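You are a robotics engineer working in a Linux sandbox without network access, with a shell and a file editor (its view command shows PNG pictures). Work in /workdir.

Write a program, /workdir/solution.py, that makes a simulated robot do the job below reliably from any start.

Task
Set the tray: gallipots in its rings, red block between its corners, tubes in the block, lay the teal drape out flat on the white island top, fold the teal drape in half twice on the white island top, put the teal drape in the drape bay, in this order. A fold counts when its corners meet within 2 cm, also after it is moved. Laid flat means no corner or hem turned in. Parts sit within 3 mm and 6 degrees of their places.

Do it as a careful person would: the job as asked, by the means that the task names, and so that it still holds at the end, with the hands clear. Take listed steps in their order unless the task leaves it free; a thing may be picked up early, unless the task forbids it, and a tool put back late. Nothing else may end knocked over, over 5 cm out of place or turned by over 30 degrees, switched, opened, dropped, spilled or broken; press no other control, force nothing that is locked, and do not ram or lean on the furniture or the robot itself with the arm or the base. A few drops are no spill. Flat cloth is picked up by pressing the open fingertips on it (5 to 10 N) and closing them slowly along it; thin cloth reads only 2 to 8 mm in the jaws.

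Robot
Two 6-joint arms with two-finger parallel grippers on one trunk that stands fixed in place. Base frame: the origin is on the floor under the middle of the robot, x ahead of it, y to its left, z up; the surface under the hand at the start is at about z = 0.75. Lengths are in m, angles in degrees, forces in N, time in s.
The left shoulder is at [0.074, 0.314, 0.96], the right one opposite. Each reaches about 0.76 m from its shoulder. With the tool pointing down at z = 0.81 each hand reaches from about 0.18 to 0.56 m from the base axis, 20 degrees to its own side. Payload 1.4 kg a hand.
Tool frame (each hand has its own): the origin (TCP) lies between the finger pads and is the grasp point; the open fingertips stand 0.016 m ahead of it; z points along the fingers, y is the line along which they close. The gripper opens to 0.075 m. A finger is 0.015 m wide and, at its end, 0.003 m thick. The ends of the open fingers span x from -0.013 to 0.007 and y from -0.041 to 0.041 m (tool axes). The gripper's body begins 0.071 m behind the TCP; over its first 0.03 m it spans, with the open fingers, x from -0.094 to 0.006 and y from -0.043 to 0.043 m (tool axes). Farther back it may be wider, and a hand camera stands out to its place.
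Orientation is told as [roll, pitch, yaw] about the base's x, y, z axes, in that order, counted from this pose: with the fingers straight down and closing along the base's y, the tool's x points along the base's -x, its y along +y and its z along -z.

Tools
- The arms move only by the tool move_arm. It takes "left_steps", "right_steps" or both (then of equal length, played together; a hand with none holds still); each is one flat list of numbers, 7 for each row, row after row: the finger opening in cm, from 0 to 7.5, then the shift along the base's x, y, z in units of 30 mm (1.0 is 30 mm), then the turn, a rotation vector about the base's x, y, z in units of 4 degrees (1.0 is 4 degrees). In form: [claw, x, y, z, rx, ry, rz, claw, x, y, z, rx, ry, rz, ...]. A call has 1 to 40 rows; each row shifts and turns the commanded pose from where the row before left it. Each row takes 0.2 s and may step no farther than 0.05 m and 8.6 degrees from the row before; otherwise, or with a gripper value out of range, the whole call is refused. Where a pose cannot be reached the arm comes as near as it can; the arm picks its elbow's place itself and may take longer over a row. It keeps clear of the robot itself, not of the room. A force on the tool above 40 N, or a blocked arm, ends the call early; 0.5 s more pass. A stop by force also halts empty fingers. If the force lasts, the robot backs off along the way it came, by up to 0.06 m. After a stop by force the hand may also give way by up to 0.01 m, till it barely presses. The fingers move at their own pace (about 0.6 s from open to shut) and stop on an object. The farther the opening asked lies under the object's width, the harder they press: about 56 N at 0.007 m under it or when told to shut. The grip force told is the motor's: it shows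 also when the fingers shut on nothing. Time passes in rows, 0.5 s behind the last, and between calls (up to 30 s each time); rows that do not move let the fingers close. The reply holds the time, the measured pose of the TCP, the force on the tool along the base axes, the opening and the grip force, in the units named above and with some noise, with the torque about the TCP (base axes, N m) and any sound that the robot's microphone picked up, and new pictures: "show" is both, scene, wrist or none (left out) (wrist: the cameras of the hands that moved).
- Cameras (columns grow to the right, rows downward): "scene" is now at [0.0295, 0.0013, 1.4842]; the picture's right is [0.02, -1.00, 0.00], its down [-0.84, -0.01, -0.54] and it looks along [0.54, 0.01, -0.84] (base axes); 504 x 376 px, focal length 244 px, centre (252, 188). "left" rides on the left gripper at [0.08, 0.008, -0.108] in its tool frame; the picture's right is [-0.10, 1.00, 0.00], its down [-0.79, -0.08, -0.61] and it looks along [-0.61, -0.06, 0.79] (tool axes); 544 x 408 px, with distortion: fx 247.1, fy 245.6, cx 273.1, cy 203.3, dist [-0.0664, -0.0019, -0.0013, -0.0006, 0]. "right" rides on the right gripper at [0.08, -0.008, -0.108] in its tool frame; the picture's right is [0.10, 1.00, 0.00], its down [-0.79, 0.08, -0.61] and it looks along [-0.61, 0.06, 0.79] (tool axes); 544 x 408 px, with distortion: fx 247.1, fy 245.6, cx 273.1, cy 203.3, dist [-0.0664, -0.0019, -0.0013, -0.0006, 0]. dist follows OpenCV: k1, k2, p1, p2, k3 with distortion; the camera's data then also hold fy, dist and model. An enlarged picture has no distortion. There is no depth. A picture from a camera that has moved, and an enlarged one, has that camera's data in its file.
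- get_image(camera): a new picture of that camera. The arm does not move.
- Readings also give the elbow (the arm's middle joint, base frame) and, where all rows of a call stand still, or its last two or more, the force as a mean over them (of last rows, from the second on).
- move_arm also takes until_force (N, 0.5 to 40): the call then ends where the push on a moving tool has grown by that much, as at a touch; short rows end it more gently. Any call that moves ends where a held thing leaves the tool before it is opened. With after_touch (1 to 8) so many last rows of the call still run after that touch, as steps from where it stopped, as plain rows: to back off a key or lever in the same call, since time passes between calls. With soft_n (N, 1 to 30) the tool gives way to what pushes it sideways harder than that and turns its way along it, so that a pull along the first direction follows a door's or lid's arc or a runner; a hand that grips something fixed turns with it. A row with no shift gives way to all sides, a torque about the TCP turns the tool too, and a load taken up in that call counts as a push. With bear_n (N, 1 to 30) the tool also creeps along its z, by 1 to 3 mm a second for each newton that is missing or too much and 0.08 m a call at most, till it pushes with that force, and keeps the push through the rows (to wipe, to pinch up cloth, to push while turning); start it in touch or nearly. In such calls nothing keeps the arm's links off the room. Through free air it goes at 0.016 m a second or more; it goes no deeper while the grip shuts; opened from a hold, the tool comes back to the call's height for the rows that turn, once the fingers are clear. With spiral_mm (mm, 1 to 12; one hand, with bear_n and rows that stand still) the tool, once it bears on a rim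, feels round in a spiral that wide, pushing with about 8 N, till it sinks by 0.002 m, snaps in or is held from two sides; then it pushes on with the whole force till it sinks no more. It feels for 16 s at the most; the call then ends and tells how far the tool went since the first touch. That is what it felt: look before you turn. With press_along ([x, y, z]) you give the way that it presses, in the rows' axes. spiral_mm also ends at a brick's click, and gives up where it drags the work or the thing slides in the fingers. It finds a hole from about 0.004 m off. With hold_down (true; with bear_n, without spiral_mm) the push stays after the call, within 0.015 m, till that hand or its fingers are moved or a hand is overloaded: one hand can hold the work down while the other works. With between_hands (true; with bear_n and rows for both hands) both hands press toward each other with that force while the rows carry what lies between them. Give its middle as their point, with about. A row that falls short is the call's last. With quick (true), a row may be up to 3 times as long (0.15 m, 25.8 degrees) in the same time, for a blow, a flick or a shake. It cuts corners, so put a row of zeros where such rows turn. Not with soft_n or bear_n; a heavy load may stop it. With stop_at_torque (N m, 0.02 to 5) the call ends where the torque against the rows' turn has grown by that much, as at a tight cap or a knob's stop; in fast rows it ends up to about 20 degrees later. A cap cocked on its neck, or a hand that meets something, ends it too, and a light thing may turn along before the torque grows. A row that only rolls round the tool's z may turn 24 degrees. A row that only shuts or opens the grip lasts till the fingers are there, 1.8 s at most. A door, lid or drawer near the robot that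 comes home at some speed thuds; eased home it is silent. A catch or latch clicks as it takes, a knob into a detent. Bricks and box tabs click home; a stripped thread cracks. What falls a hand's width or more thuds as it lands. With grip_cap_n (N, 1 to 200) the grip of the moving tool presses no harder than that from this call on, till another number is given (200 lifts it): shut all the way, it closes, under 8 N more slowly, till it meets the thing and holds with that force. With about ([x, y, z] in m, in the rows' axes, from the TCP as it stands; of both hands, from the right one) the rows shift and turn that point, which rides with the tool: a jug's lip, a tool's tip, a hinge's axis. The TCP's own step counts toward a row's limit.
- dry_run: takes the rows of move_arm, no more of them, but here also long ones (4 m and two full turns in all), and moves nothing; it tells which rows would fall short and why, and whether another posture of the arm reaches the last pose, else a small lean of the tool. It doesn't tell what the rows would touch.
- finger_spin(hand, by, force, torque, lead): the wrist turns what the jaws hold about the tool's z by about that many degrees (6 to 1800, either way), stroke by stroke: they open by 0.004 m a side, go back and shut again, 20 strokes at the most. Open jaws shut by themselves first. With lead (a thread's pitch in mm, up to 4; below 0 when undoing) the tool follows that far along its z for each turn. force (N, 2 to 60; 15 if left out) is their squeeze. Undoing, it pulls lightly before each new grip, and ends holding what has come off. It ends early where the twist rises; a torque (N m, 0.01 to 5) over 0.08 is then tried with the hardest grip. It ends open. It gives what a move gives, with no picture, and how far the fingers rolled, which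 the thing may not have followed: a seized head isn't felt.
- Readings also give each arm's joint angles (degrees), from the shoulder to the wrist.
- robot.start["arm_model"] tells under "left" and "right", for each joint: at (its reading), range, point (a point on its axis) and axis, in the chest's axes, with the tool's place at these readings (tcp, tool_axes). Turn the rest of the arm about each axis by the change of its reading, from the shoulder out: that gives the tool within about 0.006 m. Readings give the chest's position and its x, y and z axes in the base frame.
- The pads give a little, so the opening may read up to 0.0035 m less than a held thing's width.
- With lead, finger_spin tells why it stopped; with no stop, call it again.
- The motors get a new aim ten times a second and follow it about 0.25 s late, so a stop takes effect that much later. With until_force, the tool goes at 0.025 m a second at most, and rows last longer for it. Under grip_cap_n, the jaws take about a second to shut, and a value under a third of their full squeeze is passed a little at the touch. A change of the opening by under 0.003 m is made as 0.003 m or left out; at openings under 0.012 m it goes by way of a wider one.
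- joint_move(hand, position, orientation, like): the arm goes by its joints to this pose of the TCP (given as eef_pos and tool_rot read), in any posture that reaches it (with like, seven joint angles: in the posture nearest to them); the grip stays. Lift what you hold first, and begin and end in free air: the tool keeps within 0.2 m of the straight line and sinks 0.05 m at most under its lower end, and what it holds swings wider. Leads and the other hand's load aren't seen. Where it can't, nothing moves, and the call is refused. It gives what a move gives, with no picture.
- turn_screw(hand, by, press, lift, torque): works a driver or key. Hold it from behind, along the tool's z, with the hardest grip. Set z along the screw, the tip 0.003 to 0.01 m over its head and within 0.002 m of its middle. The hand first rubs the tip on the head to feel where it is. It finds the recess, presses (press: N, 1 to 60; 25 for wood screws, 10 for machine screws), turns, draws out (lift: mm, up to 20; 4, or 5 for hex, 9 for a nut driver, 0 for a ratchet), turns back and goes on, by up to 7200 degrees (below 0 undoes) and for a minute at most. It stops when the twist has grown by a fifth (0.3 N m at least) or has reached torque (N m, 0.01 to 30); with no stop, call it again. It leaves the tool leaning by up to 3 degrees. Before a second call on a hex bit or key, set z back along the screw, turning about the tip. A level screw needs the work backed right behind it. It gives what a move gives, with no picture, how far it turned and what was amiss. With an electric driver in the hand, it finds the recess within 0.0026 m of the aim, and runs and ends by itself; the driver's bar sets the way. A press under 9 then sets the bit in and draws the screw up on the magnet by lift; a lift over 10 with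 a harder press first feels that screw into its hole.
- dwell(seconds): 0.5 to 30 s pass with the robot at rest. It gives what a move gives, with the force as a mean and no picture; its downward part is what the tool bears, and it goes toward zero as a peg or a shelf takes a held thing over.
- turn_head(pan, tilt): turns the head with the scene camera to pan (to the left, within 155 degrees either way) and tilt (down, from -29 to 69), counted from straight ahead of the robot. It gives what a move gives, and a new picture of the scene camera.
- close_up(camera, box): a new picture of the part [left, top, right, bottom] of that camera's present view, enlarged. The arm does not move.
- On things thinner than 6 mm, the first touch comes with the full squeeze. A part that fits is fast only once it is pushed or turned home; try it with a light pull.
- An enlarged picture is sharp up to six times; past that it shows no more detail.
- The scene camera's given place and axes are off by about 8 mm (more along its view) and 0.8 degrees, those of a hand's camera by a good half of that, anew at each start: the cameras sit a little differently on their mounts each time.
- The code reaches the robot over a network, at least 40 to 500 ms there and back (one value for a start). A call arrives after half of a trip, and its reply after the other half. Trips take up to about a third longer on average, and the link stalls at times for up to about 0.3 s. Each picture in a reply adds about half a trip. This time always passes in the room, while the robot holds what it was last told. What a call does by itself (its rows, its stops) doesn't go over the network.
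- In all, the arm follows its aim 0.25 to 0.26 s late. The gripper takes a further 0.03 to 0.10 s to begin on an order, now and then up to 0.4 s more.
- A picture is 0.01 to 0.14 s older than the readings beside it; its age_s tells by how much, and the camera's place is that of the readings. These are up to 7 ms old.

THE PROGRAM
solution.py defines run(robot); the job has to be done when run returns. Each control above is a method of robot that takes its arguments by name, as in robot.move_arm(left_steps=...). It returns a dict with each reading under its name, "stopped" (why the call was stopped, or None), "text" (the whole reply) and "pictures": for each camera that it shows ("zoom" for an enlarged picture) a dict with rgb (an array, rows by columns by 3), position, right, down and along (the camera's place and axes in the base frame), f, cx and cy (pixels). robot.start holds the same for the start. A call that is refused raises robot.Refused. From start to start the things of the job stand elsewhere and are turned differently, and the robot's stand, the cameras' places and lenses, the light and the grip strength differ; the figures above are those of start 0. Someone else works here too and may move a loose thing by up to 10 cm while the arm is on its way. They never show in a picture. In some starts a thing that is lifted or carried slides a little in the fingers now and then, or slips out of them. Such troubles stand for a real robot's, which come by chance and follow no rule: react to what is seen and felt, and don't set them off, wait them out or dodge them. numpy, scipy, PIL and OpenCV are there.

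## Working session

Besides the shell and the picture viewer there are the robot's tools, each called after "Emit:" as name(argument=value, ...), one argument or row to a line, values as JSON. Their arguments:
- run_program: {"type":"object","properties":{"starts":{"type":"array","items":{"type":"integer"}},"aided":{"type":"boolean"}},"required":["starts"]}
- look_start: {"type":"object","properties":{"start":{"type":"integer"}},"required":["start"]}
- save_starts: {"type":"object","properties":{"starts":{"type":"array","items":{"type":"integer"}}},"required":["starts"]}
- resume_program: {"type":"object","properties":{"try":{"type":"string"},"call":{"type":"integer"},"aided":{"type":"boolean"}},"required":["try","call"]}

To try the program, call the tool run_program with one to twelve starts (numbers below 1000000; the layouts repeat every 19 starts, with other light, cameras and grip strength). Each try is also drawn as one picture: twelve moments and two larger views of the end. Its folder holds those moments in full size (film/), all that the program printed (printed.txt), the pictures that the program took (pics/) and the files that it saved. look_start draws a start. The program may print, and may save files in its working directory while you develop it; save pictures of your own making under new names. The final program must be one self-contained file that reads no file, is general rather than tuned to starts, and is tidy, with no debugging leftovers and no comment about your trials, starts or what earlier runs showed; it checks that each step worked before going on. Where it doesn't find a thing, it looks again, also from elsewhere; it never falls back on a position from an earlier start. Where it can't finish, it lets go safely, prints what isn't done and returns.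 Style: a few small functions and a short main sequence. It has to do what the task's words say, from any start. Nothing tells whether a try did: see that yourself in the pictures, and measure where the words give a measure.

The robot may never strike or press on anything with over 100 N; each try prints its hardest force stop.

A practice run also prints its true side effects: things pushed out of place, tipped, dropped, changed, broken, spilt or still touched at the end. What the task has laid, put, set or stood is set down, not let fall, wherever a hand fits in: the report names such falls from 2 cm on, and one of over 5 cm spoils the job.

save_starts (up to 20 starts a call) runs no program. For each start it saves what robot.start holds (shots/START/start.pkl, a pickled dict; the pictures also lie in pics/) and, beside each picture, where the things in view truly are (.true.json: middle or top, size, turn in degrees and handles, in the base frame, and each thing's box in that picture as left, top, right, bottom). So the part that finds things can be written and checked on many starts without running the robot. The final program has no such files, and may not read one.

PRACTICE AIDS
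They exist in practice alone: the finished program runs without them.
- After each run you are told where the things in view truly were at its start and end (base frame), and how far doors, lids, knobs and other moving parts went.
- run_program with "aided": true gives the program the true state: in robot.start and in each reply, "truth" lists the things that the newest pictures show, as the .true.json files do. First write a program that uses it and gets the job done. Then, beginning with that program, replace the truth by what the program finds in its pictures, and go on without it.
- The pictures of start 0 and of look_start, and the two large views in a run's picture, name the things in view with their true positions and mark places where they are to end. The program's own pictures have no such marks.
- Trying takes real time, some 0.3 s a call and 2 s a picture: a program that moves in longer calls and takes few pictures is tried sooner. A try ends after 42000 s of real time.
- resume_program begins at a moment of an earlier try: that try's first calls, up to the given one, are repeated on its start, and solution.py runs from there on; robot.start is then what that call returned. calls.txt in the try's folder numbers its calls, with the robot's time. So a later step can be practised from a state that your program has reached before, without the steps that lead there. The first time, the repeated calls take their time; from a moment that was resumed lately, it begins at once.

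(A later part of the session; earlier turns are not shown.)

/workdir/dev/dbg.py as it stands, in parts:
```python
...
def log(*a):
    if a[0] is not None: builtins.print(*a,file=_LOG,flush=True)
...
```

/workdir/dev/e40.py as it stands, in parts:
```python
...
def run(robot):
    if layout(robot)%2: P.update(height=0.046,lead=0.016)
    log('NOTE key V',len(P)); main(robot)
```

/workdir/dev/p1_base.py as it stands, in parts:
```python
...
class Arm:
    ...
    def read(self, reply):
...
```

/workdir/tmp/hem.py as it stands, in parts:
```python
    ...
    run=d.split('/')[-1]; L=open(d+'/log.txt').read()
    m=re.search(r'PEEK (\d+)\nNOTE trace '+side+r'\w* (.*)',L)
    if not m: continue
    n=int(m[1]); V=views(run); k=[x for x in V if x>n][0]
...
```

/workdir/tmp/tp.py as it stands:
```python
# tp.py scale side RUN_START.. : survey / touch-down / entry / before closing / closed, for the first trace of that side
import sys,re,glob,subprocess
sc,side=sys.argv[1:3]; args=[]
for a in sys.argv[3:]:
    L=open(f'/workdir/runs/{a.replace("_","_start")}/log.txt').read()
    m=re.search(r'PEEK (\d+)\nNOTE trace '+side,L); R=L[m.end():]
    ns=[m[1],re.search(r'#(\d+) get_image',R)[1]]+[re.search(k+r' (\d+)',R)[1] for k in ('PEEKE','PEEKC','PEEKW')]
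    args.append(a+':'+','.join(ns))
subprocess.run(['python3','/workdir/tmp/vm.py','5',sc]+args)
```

```bash
cd /workdir && cat tmp/f1.py; python3 tmp/f1.py 095 096 097 2>&1 | cut -c1-150; grep -h "NOTE scoop" runs/098_start2[01]/log.txt
```

```text
import sys,re,glob,ast,numpy as np
for r in sys.argv[1:]:
  for d in sorted(glob.glob(f'/workdir/runs/{r}*'),key=lambda s:int(s.split('start')[1])):
    T=open(d+'/log.txt').read()
    if 'DUMP lay_flat' not in T: continue
    T=T[T.index('DUMP lay_flat'):]; T=T[:T.index('DUMP fold_once')] if 'DUMP fold_once' in T else T
    L=T.split('\n'); i=[k for k,l in enumerate(L) if l.startswith('NOTE release')]
    if not i: continue
    i=i[0]; dr=lambda k:np.array(ast.literal_eval(L[k][6:L[k].index(']]')+2]))
    pre=dr(max(k for k in range(i) if L[k].startswith('DRAPE'))); post=dr(min(k for k in range(i,len(L)) if L[k].startswith('DRAPE')))
    rel=ast.literal_eval(L[i][13:]); sc={s:(int(float(w)*1e4),int(float(t)*1e3)) for s,w,t in re.findall(r'NOTE scoop (\w)\w* (\S+) taken (\S+)',T)}
    f=lambda v:' '.join('%3d'%x for x in v)
    print(d.split('/')[-1].replace('_start',' ').ljust(6),'L',sc['l'],f(rel[0][0]),'%5.2f'%rel[0][4][0],'A',f(pre[0]-pre[3]),'| R',sc['r'],f(rel[1][0]),'%5.2f'%rel[1][4][0],'B',f(pre[1]-pre[2]),'| post',f(post[0]-post[3]),',',f(post[1]-post[2]),'lips',T.count('key lip'))
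095 20 L (22, 35) -44 -17  28  0.09 A -45  -5  30 | R (28, 31) -32  20  28 -0.30 B -34   7  30 | post   3  -3  10 ,   0   5  15 lips 0
095 25 L (28, 33) -42 -19  29  0.09 A -43  -4  30 | R (28, 32) -32  19  29 -0.20 B -33   6  33 | post   5  -4   8 ,   2   3  13 lips 0
095 29 L (28, 34) -44 -15  27  0.40 A -45  -6  29 | R (28, 33) -34  17  29 -0.21 B -36   4  34 | post   5  -4  10 ,  -1   3  15 lips 0
095 32 L (23, 33) -43 -16  27 -0.10 A -44  -6  29 | R (28, 33) -35  16  27 -0.40 B -34   7  30 | post   3  -4  12 ,   2   4  11 lips 0
095 33 L (23, 36) -46 -20  27  0.31 A -47  -9  22 | R (23, 32) -34  20  28 -0.30 B -36   7  27 | post -56  -3   5 , -56   1   3 lips 3
095 34 L (28, 34) -45 -16  27  0.40 A -45  -7  26 | R (28, 32) -35  21  25 -0.31 B -39   9  26 | post -54   0   3 , -59   2   4 lips 2
095 35 L (23, 34) -44 -18  29  0.11 A -45  -8  31 | R (23, 33) -35  20  27 -0.39 B -37   7  26 | post   1  -3  13 ,   2   7  13 lips 0
096 20 L (28, 32) -43 -18  27  0.11 A -43  -7  30 | R (22, 33) -33  18  27 -0.40 B -34   6  27 | post   2  -2  12 ,  -3   4  17 lips 0
096 21 L (22, 33) -44 -15  29  0.31 A -44  -6  31 | R (27, 32) -33  20  29 -0.31 B -36   7  31 | post   3  -4   8 ,  -2   5  13 lips 0
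096 23 L (26, 34) -44 -17  29  0.40 A -44  -6  30 | R (23, 32) -34  18  26 -0.20 B -36   5  25 | post -52   1   3 , -58   1   5 lips 1
096 26 L (22, 34) -42 -20  26  0.10 A -43  -6  27 | R (25, 33) -32  20  27 -0.28 B -34   7  29 | post   2  -4  14 ,   3   6  15 lips 0
096 28 L (23, 34) -45 -15  24  0.38 A -43  -3  22 | R (28, 32) -35  17  28 -0.31 B -37   5  30 | post   6  -6  13 ,  -3   2  16 lips 0
096 29 L (28, 32) -43 -17  27  0.40 A -43  -7  28 | R (22, 33) -34  20  28 -0.20 B -36   8  31 | post   6  -7  11 ,   2   4  13 lips 0
096 30 L (22, 33) -43 -16  27  0.01 A -44  -5  30 | R (28, 34) -37  19  24 -0.30 B -41   5  25 | post -50   1   4 , -60   1   4 lips 4
096 33 L (23, 35) -46 -18  27  0.30 A -45  -5  24 | R (23, 33) -34  22  27 -0.30 B -37  10  27 | post   2  -5   8 ,  -5   6  17 lips 0
096 35 L (27, 34) -44 -17  28 -0.00 A -44  -7  30 | R (27, 31) -35  17  26 -0.40 B -37   7  23 | post   2  -1  13 ,   1   8  16 lips 0
096 36 L (27, 33) -44 -16  28  0.09 A -45  -4  30 | R (23, 33) -35  19  26 -0.30 B -35   9  28 | post   0  -1  12 ,  -1   5  18 lips 0
097 20 L (28, 35) -46 -17  28  0.10 A -49  -4  30 | R (23, 33) -32  21  30 -0.29 B -33   8  32 | post   6  -4   9 ,   1   6  14 lips 0
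097 21 L (22, 32) -42 -15  29  0.19 A -42  -6  32 | R (27, 33) -34  20  28 -0.30 B -37   6  30 | post   1  -4  10 ,  -4   4  16 lips 0
097 23 L (28, 34) -45 -15  26  0.50 A -44  -4  26 | R (28, 32) -32  18  29 -0.20 B -34   8  29 | post  10  -6  11 ,  -2   5  17 lips 0
097 25 L (28, 34) -46 -17  27  0.10 A -45  -4  28 | R (25, 32) -36  17  27 -0.21 B -37   6  29 | post   3  -2   5 ,   1   5  13 lips 0
097 26 L (28, 33) -44 -17  26  0.11 A -46  -5  27 | R (31, 34) -30  21  29 -0.19 B -30   7  33 | post   4  -3  10 ,   5   6  11 lips 0
097 28 L (28, 33) -44 -14  26  0.40 A -45  -6  26 | R (27, 31) -34  21  25 -0.30 B -36   7  27 | post -62  -2   3 , -52   1   4 lips 3
097 29 L (28, 33) -47 -12  20  0.39 A -47  -2  20 | R (28, 33) -35  18  29 -0.21 B -36   6  33 | post -60  -1   5 , -59  -1   5 lips 1
097 30 L (22, 34) -44 -18  28  0.01 A -44  -7  31 | R (28, 33) -35  21  28 -0.31 B -37   6  29 | post   6  -6  10 ,  -4   0  14 lips 0
097 33 L (22, 34) -44 -16  28  0.41 A -43  -6  28 | R (23, 31) -34  21  27 -0.30 B -36   9  26 | post -52   1   5 , -58   3   4 lips 5
097 34 L (23, 32) -44 -18  28  0.50 A -41  -7  28 | R (28, 34) -37  20  25 -0.31 B -40   8  27 | post -49  -5   3 , -59  -2   4 lips 1
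097 35 L (28, 33) -43 -17  27  0.11 A -46  -7  28 | R (28, 32) -34  19  29 -0.40 B -35   7  28 | post   6  -5  10 ,   1   5  14 lips 0
097 36 L (21, 32) -43 -15  29  0.10 A -46  -4  29 | R (23, 33) -35  20  29 -0.30 B -36   9  31 | post   0  -3   9 ,  -1   4  14 lips 0
NOTE scoop left 0.0029 taken 0.0328 reach 0.0165
NOTE scoop right 0.0023 taken 0.0317 reach 0.0152
NOTE scoop right 0.0029 taken 0.0317 reach 0.0152
NOTE scoop left 0.0029 taken 0.0327 reach 0.0144
NOTE scoop left 0.0026 taken 0.0342 reach 0.0147
NOTE scoop right 0.0024 taken 0.0331 reach 0.016
NOTE scoop right 0.0027 taken 0.0329 reach 0.015
NOTE scoop left 0.0027 taken 0.035 reach 0.0131
```

```bash
cd /workdir; for s in 28 30 35 33 23; do grep -A14 -m1 "key lip" runs/098_start$s/log.txt | grep -E "PEEK|move_arm" | cut -c1-170; done
```

```text
PEEK 87
#88 move_arm t=200.8 | r n=12 at [ 0.372  -0.3617  0.8082] err [-4.2  0.   0.5][-0.3 -0.2  0.   1.  -0.1 -0.6] F[ 0.1 -0.9  1.5] w=0.0152 g=0.0 
#89 move_arm t=202.3 | r n=2 at [ 0.3736 -0.3613  0.7797] err [-2.6  0.4 -0.1][-0.  -0.1  0.1  0.5  0.2  0.2] F[ 0.1 -0.5  1.8] w=0.0152 g=0.0 
#90 move_arm t=204.8 | r n=7 at [ 0.374  -0.3607  0.765 ] err [-2.2  1.  -2.8][ 0.2  0.2  0.4 -0.4  0.4 -0. ] F[-3.1  0.7  9.6] w=0.0151 g=0.2 
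#91 move_arm t=208.3 | r n=12 at [ 0.3978 -0.3625  0.7661] err [-10.4  -1.7  -2. ][-0.2  0.3  0.   2.1  1.1 -0.2] F[-3.3 -0.6  9.2] w=0.0749 g=0.2 
PEEKL 92
#93 move_arm t=212.0 | r n=10 at [ 0.4165 -0.3608  0.8187] err [-1.1  1.2  0.7][ 0.1 -0.4  0.4 -0.  -0.1  0.4] F[-2.9  0.  -1.5] w=0.0749 g=0.0 
#94 move_arm t=215.7 | r n=13 at [ 0.1697 -0.5296  0.9398] err [-0.3  0.4 -0.2][ 0.3 -0.   0.1  0.   0.5  0.4] F[ 2.  -2.3  0.1] w=0.0749 g=0.0 
PEEK 85
#86 move_arm t=160.7 | r n=16 at [ 0.3826 -0.2264  0.8083] err [-0.6 -0.7  0.5][-0.1 -0.1 -0.   0.3  0.1  0.2] F[ 2.  -0.2  1.8] w=0.0148 g=0.1 
#87 move_arm t=161.7 | r n=2 at [ 0.3834 -0.2253  0.7807] err [0.1 0.4 0.9][ 0.  -0.  -0.3  0.5 -0.1 -0.3] F[0.7 0.1 1.9] w=0.0148 g=0.1 
#88 move_arm t=163.7 | r n=7 at [ 0.3831 -0.2281  0.7662] err [-0.1 -2.4 -1.6][-0.2  0.2  0.1 -0.2  0.4  0.1] F[-2.7 -1.5 11.5] w=0.0148 g=0.1 
#89 move_arm t=166.8 | r n=12 at [ 0.4076 -0.2252  0.7666] err [-7.7 -0.5 -1.4][0.1 0.1 0.2 1.4 0.3 0.1] F[-4.  -0.4  8.6] w=0.0745 g=0.0 
PEEKL 90
#91 move_arm t=169.5 | r n=10 at [ 0.4278 -0.2233  0.8166] err [ 0.2  1.4 -1.4][ 0.2  0.2  0.  -0.2 -0.1  0.3] F[-0.9  0.2 -2.8] w=0.0745 g=0.1 
#92 move_arm t=173.4 | r n=16 at [ 0.1679 -0.5284  0.9398] err [-2.   1.6 -0.2][-0.  -0.5  0.6 -0.1  0.3 -0.3] F[ 3.  -3.4  0.1] w=0.0745 g=0.0 
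PEEK 93
#94 move_arm t=186.4 | r n=15 at [ 0.3832 -0.2536  0.8063] err [-2.2  0.4 -1.7][-0.3  0.3  0.1  0.1 -0.7 -0.4] F[ 0.  -0.8  2.4] w=0.0155 g=0.0 
#95 move_arm t=187.5 | r n=2 at [ 0.3847 -0.2542  0.7795] err [-0.7 -0.  -0.3][ 0.  -0.1  0.2 -0.2  0.1  0. ] F[-0.4 -1.4  1.6] w=0.0155 g=0.0 
#96 move_arm t=189.7 | r n=7 at [ 0.385  -0.2561  0.7666] err [-0.4 -2.  -1.3][-0.4  0.2  0.1 -0.2 -0.1 -0.4] F[-1.2  0.7  7.8] w=0.0151 g=0.1 
#97 move_arm t=192.9 | r n=12 at [ 0.4073 -0.2535  0.7661] err [-10.1  -2.   -2.4][-0.1  0.1  0.2  1.9  0.4  0.2] F[-3.2 -1.5  7.6] w=0.0751 g=0.0 
PEEKL 98
#99 move_arm t=196.1 | r n=10 at [ 0.4283 -0.2497  0.8174] err [ 1.   2.5 -0.7][ 0.2  0.6 -0.7  0.4 -0.3  0.3] F[ 0.6 -1.6 -2.9] w=0.0751 g=0.1 
#100 move_arm t=199.8 | r n=15 at [ 0.1685 -0.5315  0.9423] err [-1.5 -1.6  2.4][-0.  -0.4 -0.2  0.1  0.7 -0.1] F[ 3.6 -3.6  1.8] w=0.0751 g=0.1 
PEEK 85
#86 move_arm t=185.2 | r n=12 at [ 0.3745 -0.3612  0.8067] err [-1.2 -0.6 -1.1][-0.3  0.3 -0.1  0.1 -0.3 -0.5] F[-1.3 -0.3  1.8] w=0.0146 g=0.0 
#87 move_arm t=186.5 | r n=2 at [ 0.375  -0.3601  0.7801] err [-0.7  0.6  0.3][ 0.1 -0.1  0.1  0.2  0.2  0.3] F[ 0.7 -1.6  2.4] w=0.0146 g=0.0 
#88 move_arm t=188.8 | r n=7 at [ 0.3726 -0.3618  0.7649] err [-3.2 -1.2 -2.9][-0.3  0.3  0.4 -0.4  0.2 -0.3] F[-0.9  0.9 10.8] w=0.0145 g=0.1 
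#89 move_arm t=192.1 | r n=12 at [ 0.3983 -0.3612  0.7672] err [-9.5 -2.3 -0.8][-0.2 -0.1  0.3  1.7  1.3 -0.2] F[-3.7 -0.2  8.8] w=0.0748 g=0.1 
PEEKL 90
#91 move_arm t=195.5 | r n=10 at [ 0.4188 -0.3598  0.8169] err [ 0.6  0.5 -1.1][ 0.2  0.3 -0.1 -0.1  0.1 -0. ] F[-0.1 -1.7 -1.3] w=0.0748 g=0.0 
#92 move_arm t=199.0 | r n=13 at [ 0.1708 -0.5299  0.9392] err [ 0.8  0.1 -0.8][ 0.2 -0.1  0.2 -0.3  0.1  0.1] F[ 2.9 -2.5  0. ] w=0.0748 g=0.1 
PEEK 85
#86 move_arm t=158.8 | r n=14 at [ 0.4212 -0.2972  0.8053] err [-3.6  0.2 -2.5][ 0.   0.2  0.4  0.1  0.1 -0.3] F[-0.5 -1.9  1.7] w=0.0151 g=0.0 
#87 move_arm t=159.8 | r n=2 at [ 0.4227 -0.2974  0.7794] err [-2.1 -0.  -0.4][-0.   0.1 -0.1  0.6  0.   0.1] F[ 0.5 -0.5  1. ] w=0.0151 g=0.1 
#88 move_arm t=162.0 | r n=7 at [ 0.423  -0.2977  0.7667] err [-1.8 -0.3 -1.1][ 0.1 -0.   0.3 -0.1  0.3 -0.3] F[-1.8 -0.2  8.1] w=0.0149 g=0.1 
#89 move_arm t=165.0 | r n=12 at [ 0.4475 -0.2977  0.7666] err [-9.4 -1.8 -1.3][-0.2 -0.1  0.5  1.5  0.5 -0. ] F[-3.5 -0.1  7.7] w=0.0749 g=0.0 
PEEKL 90
#91 move_arm t=167.8 | r n=10 at [ 0.4715 -0.2961  0.8202] err [4.  0.9 2.1][ 0.  -0.  -0.5 -0.2 -0.4 -0. ] F[ 1.7 -0.2 -1.8] w=0.0749 g=0.1 
#92 move_arm t=171.2 | r n=14 at [ 0.1699 -0.5315  0.9415] err [-0.2 -1.5  1.6][-0.1 -0.  -0.4  0.1  0.2  0. ] F[ 3.6 -2.6 -0.1] w=0.0749 g=0.0 
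```

```bash
cd /workdir && cat tmp/vm.py; python3 tmp/vm.py 4 0.75 098_28:87,92 098_30:85,90 098_35:93,98 098_33:85,90 098_23:85,90 098_28:96,101
```

```text
# vm.py cols scale run:n run:n ... (n may be 'z' for all scene zooms after call 24, 'last')
exec(open('/workdir/tmp/dev.py').read())
cols,sc=int(sys.argv[1]),float(sys.argv[2]); ims=[]
for a in sys.argv[3:]:
    run,ns=a.split(':'); run=glob.glob(f'/workdir/runs/{run.replace("_","_start")}')[0].split('/')[-1]
    for n in ns.split(','):
        V=views(run)
        if n=='z': L=[k for k in V if k>24 and lv(run,k).d['side'] is None and lv(run,k).lens[0,0]>300]
        elif n=='w': L=[k for k in V if k>24 and lv(run,k).d['side']]
        elif n[0]=='-': L=[V[int(n)]]
        else: L=[int(n)]
        for k in L:
            im=cv2.resize(bgr(lv(run,k)),None,fx=sc,fy=sc,interpolation=cv2.INTER_AREA); cv2.putText(im,f'{a.split(":")[0]}#{k}',(3,12),0,0.42,(0,0,255)); ims.append(im)
tile(ims,cols)
```

View /workdir/tmp/m.png

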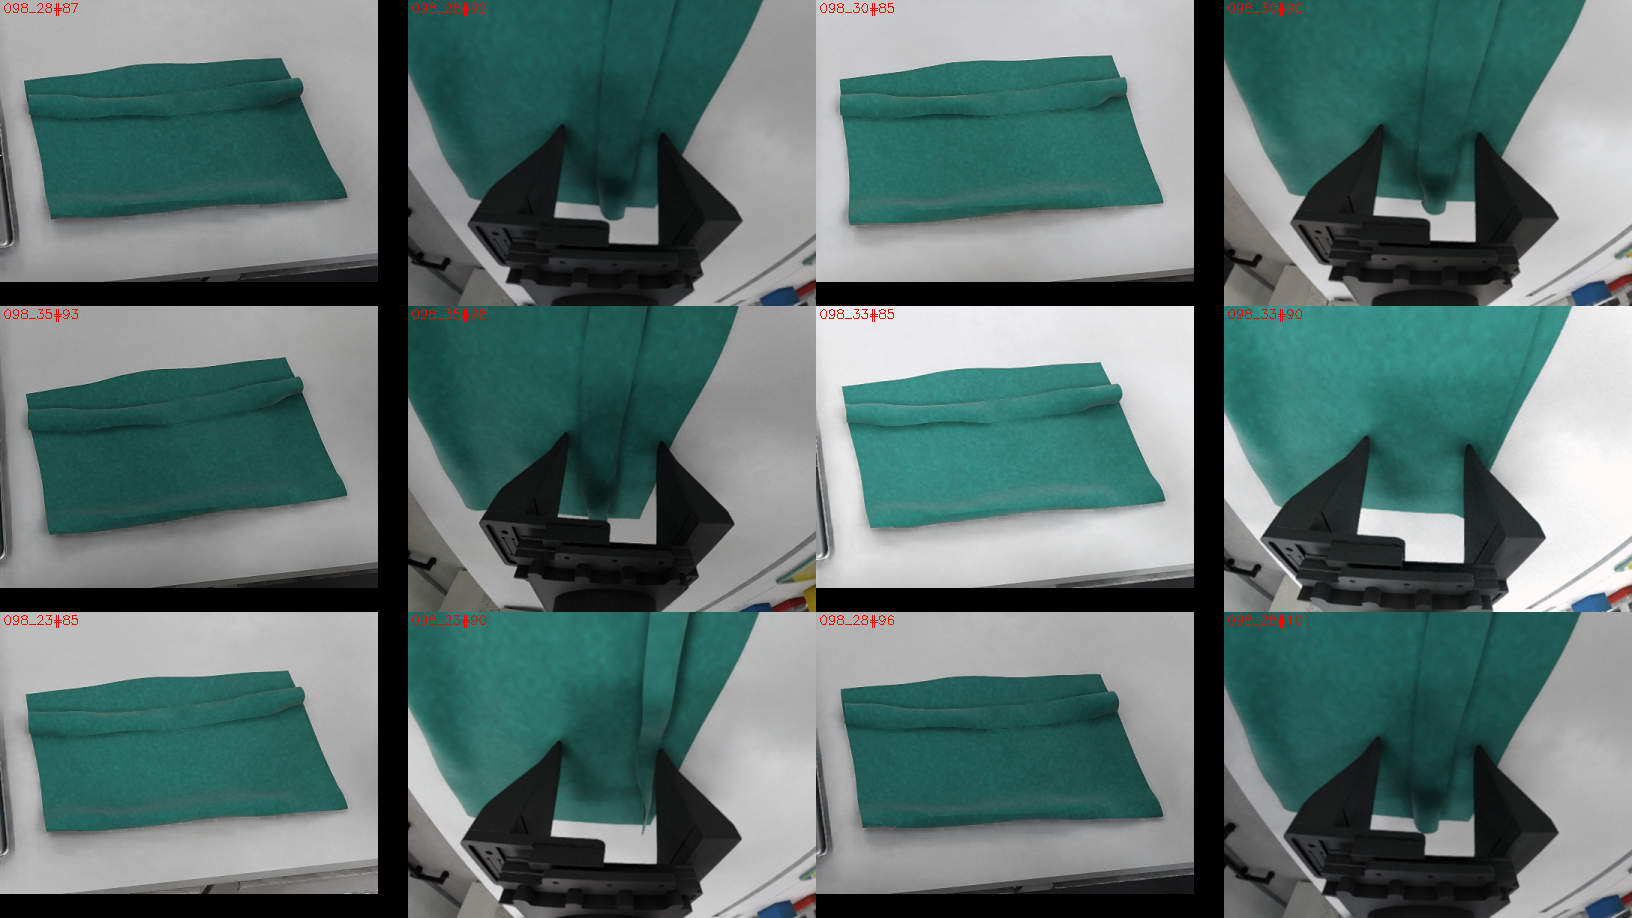

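```bash
cd /workdir && python3 tmp/tp.py 0.62 r 098_26 098_36 098_29 098_21
```

```text
(no output)
```

View /workdir/tmp/m.png

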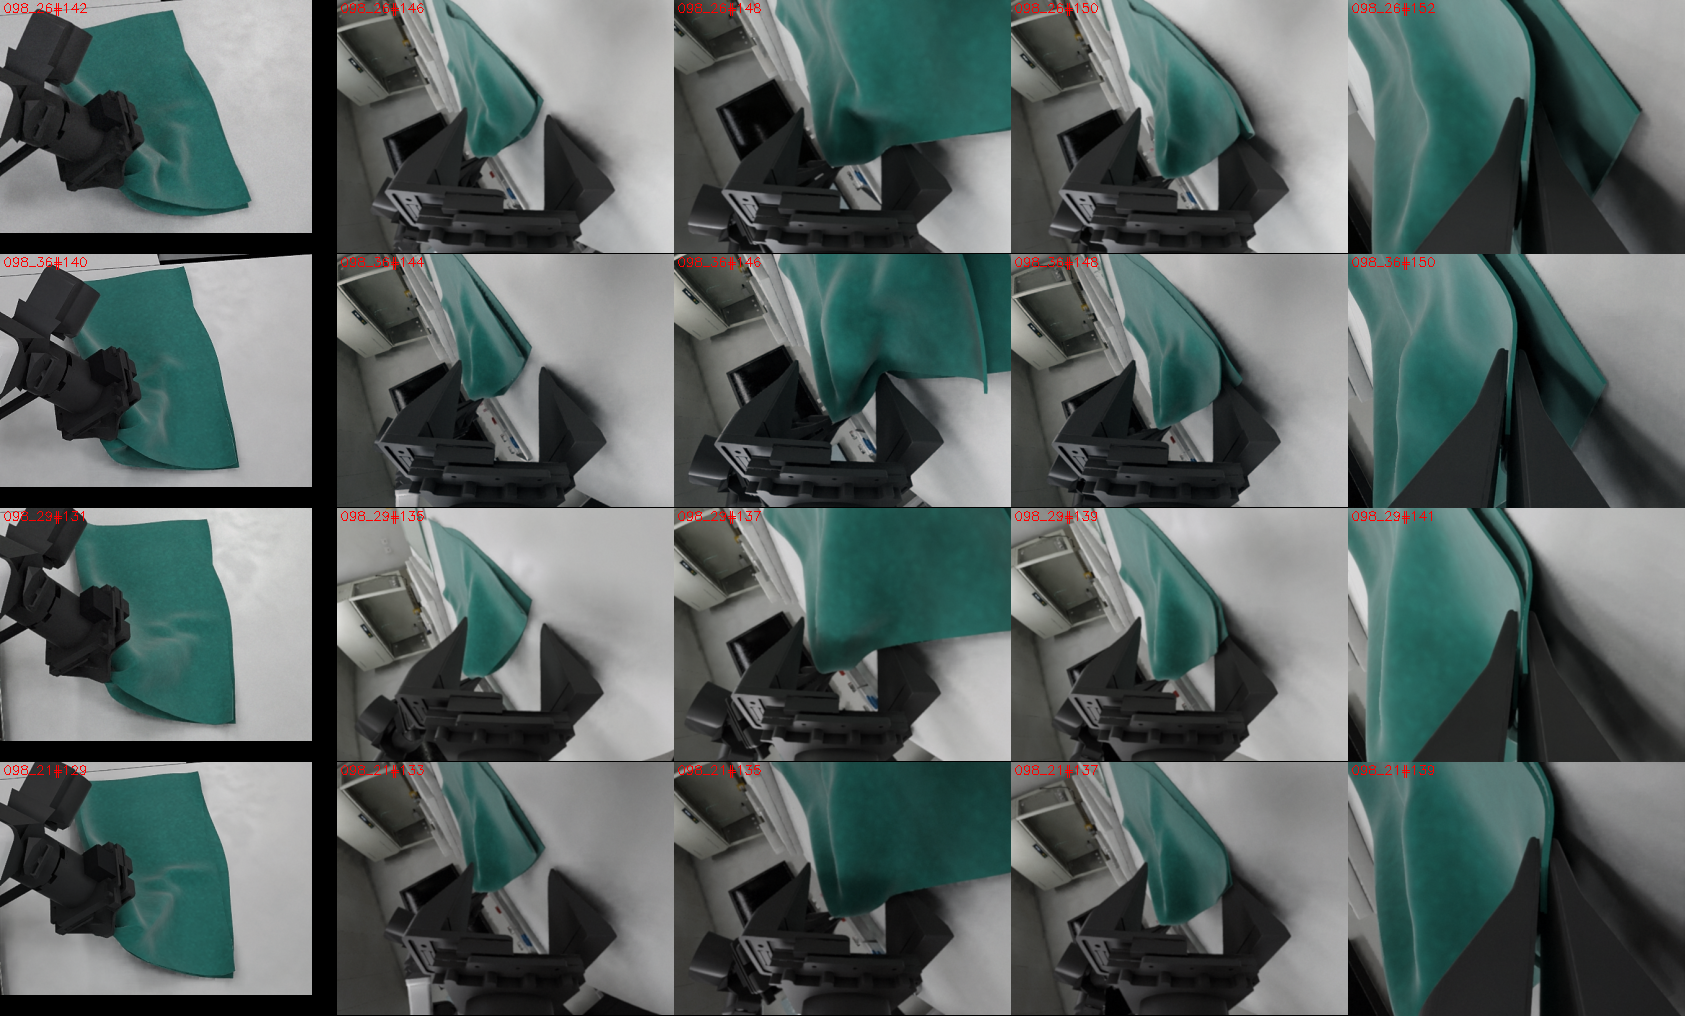

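```bash
cd /workdir && cat > tmp/tq.py <<'EOF'
# tq.py scale cols side which RUN_START.. : which in S(urvey) T(ouch) E(ntry) C W
import sys,re,glob,subprocess
sc,cols,side,which=sys.argv[1:5]; args=[]
for a in sys.argv[5:]:
    L=open(f'/workdir/runs/{a.replace("_","_start")}/log.txt').read()
    m=re.search(r'PEEK (\d+)\nNOTE trace '+side,L)
    if not m: continue
    R=L[m.end():]
    ns=[m[1] if w=='S' else re.search(r'#(\d+) get_image',R)[1] if w=='T' else re.search('PEEK'+w+r' (\d+)',R)[1] for w in which]
    args.append(a+':'+','.join(ns))
subprocess.run(['python3','/workdir/tmp/vm.py',cols,sc]+args)
EOF
python3 tmp/tq.py 0.8 4 r SE 098_26 098_36 098_20 098_23 098_25 098_33 098_34 097_36
```

```text
(no output)
```

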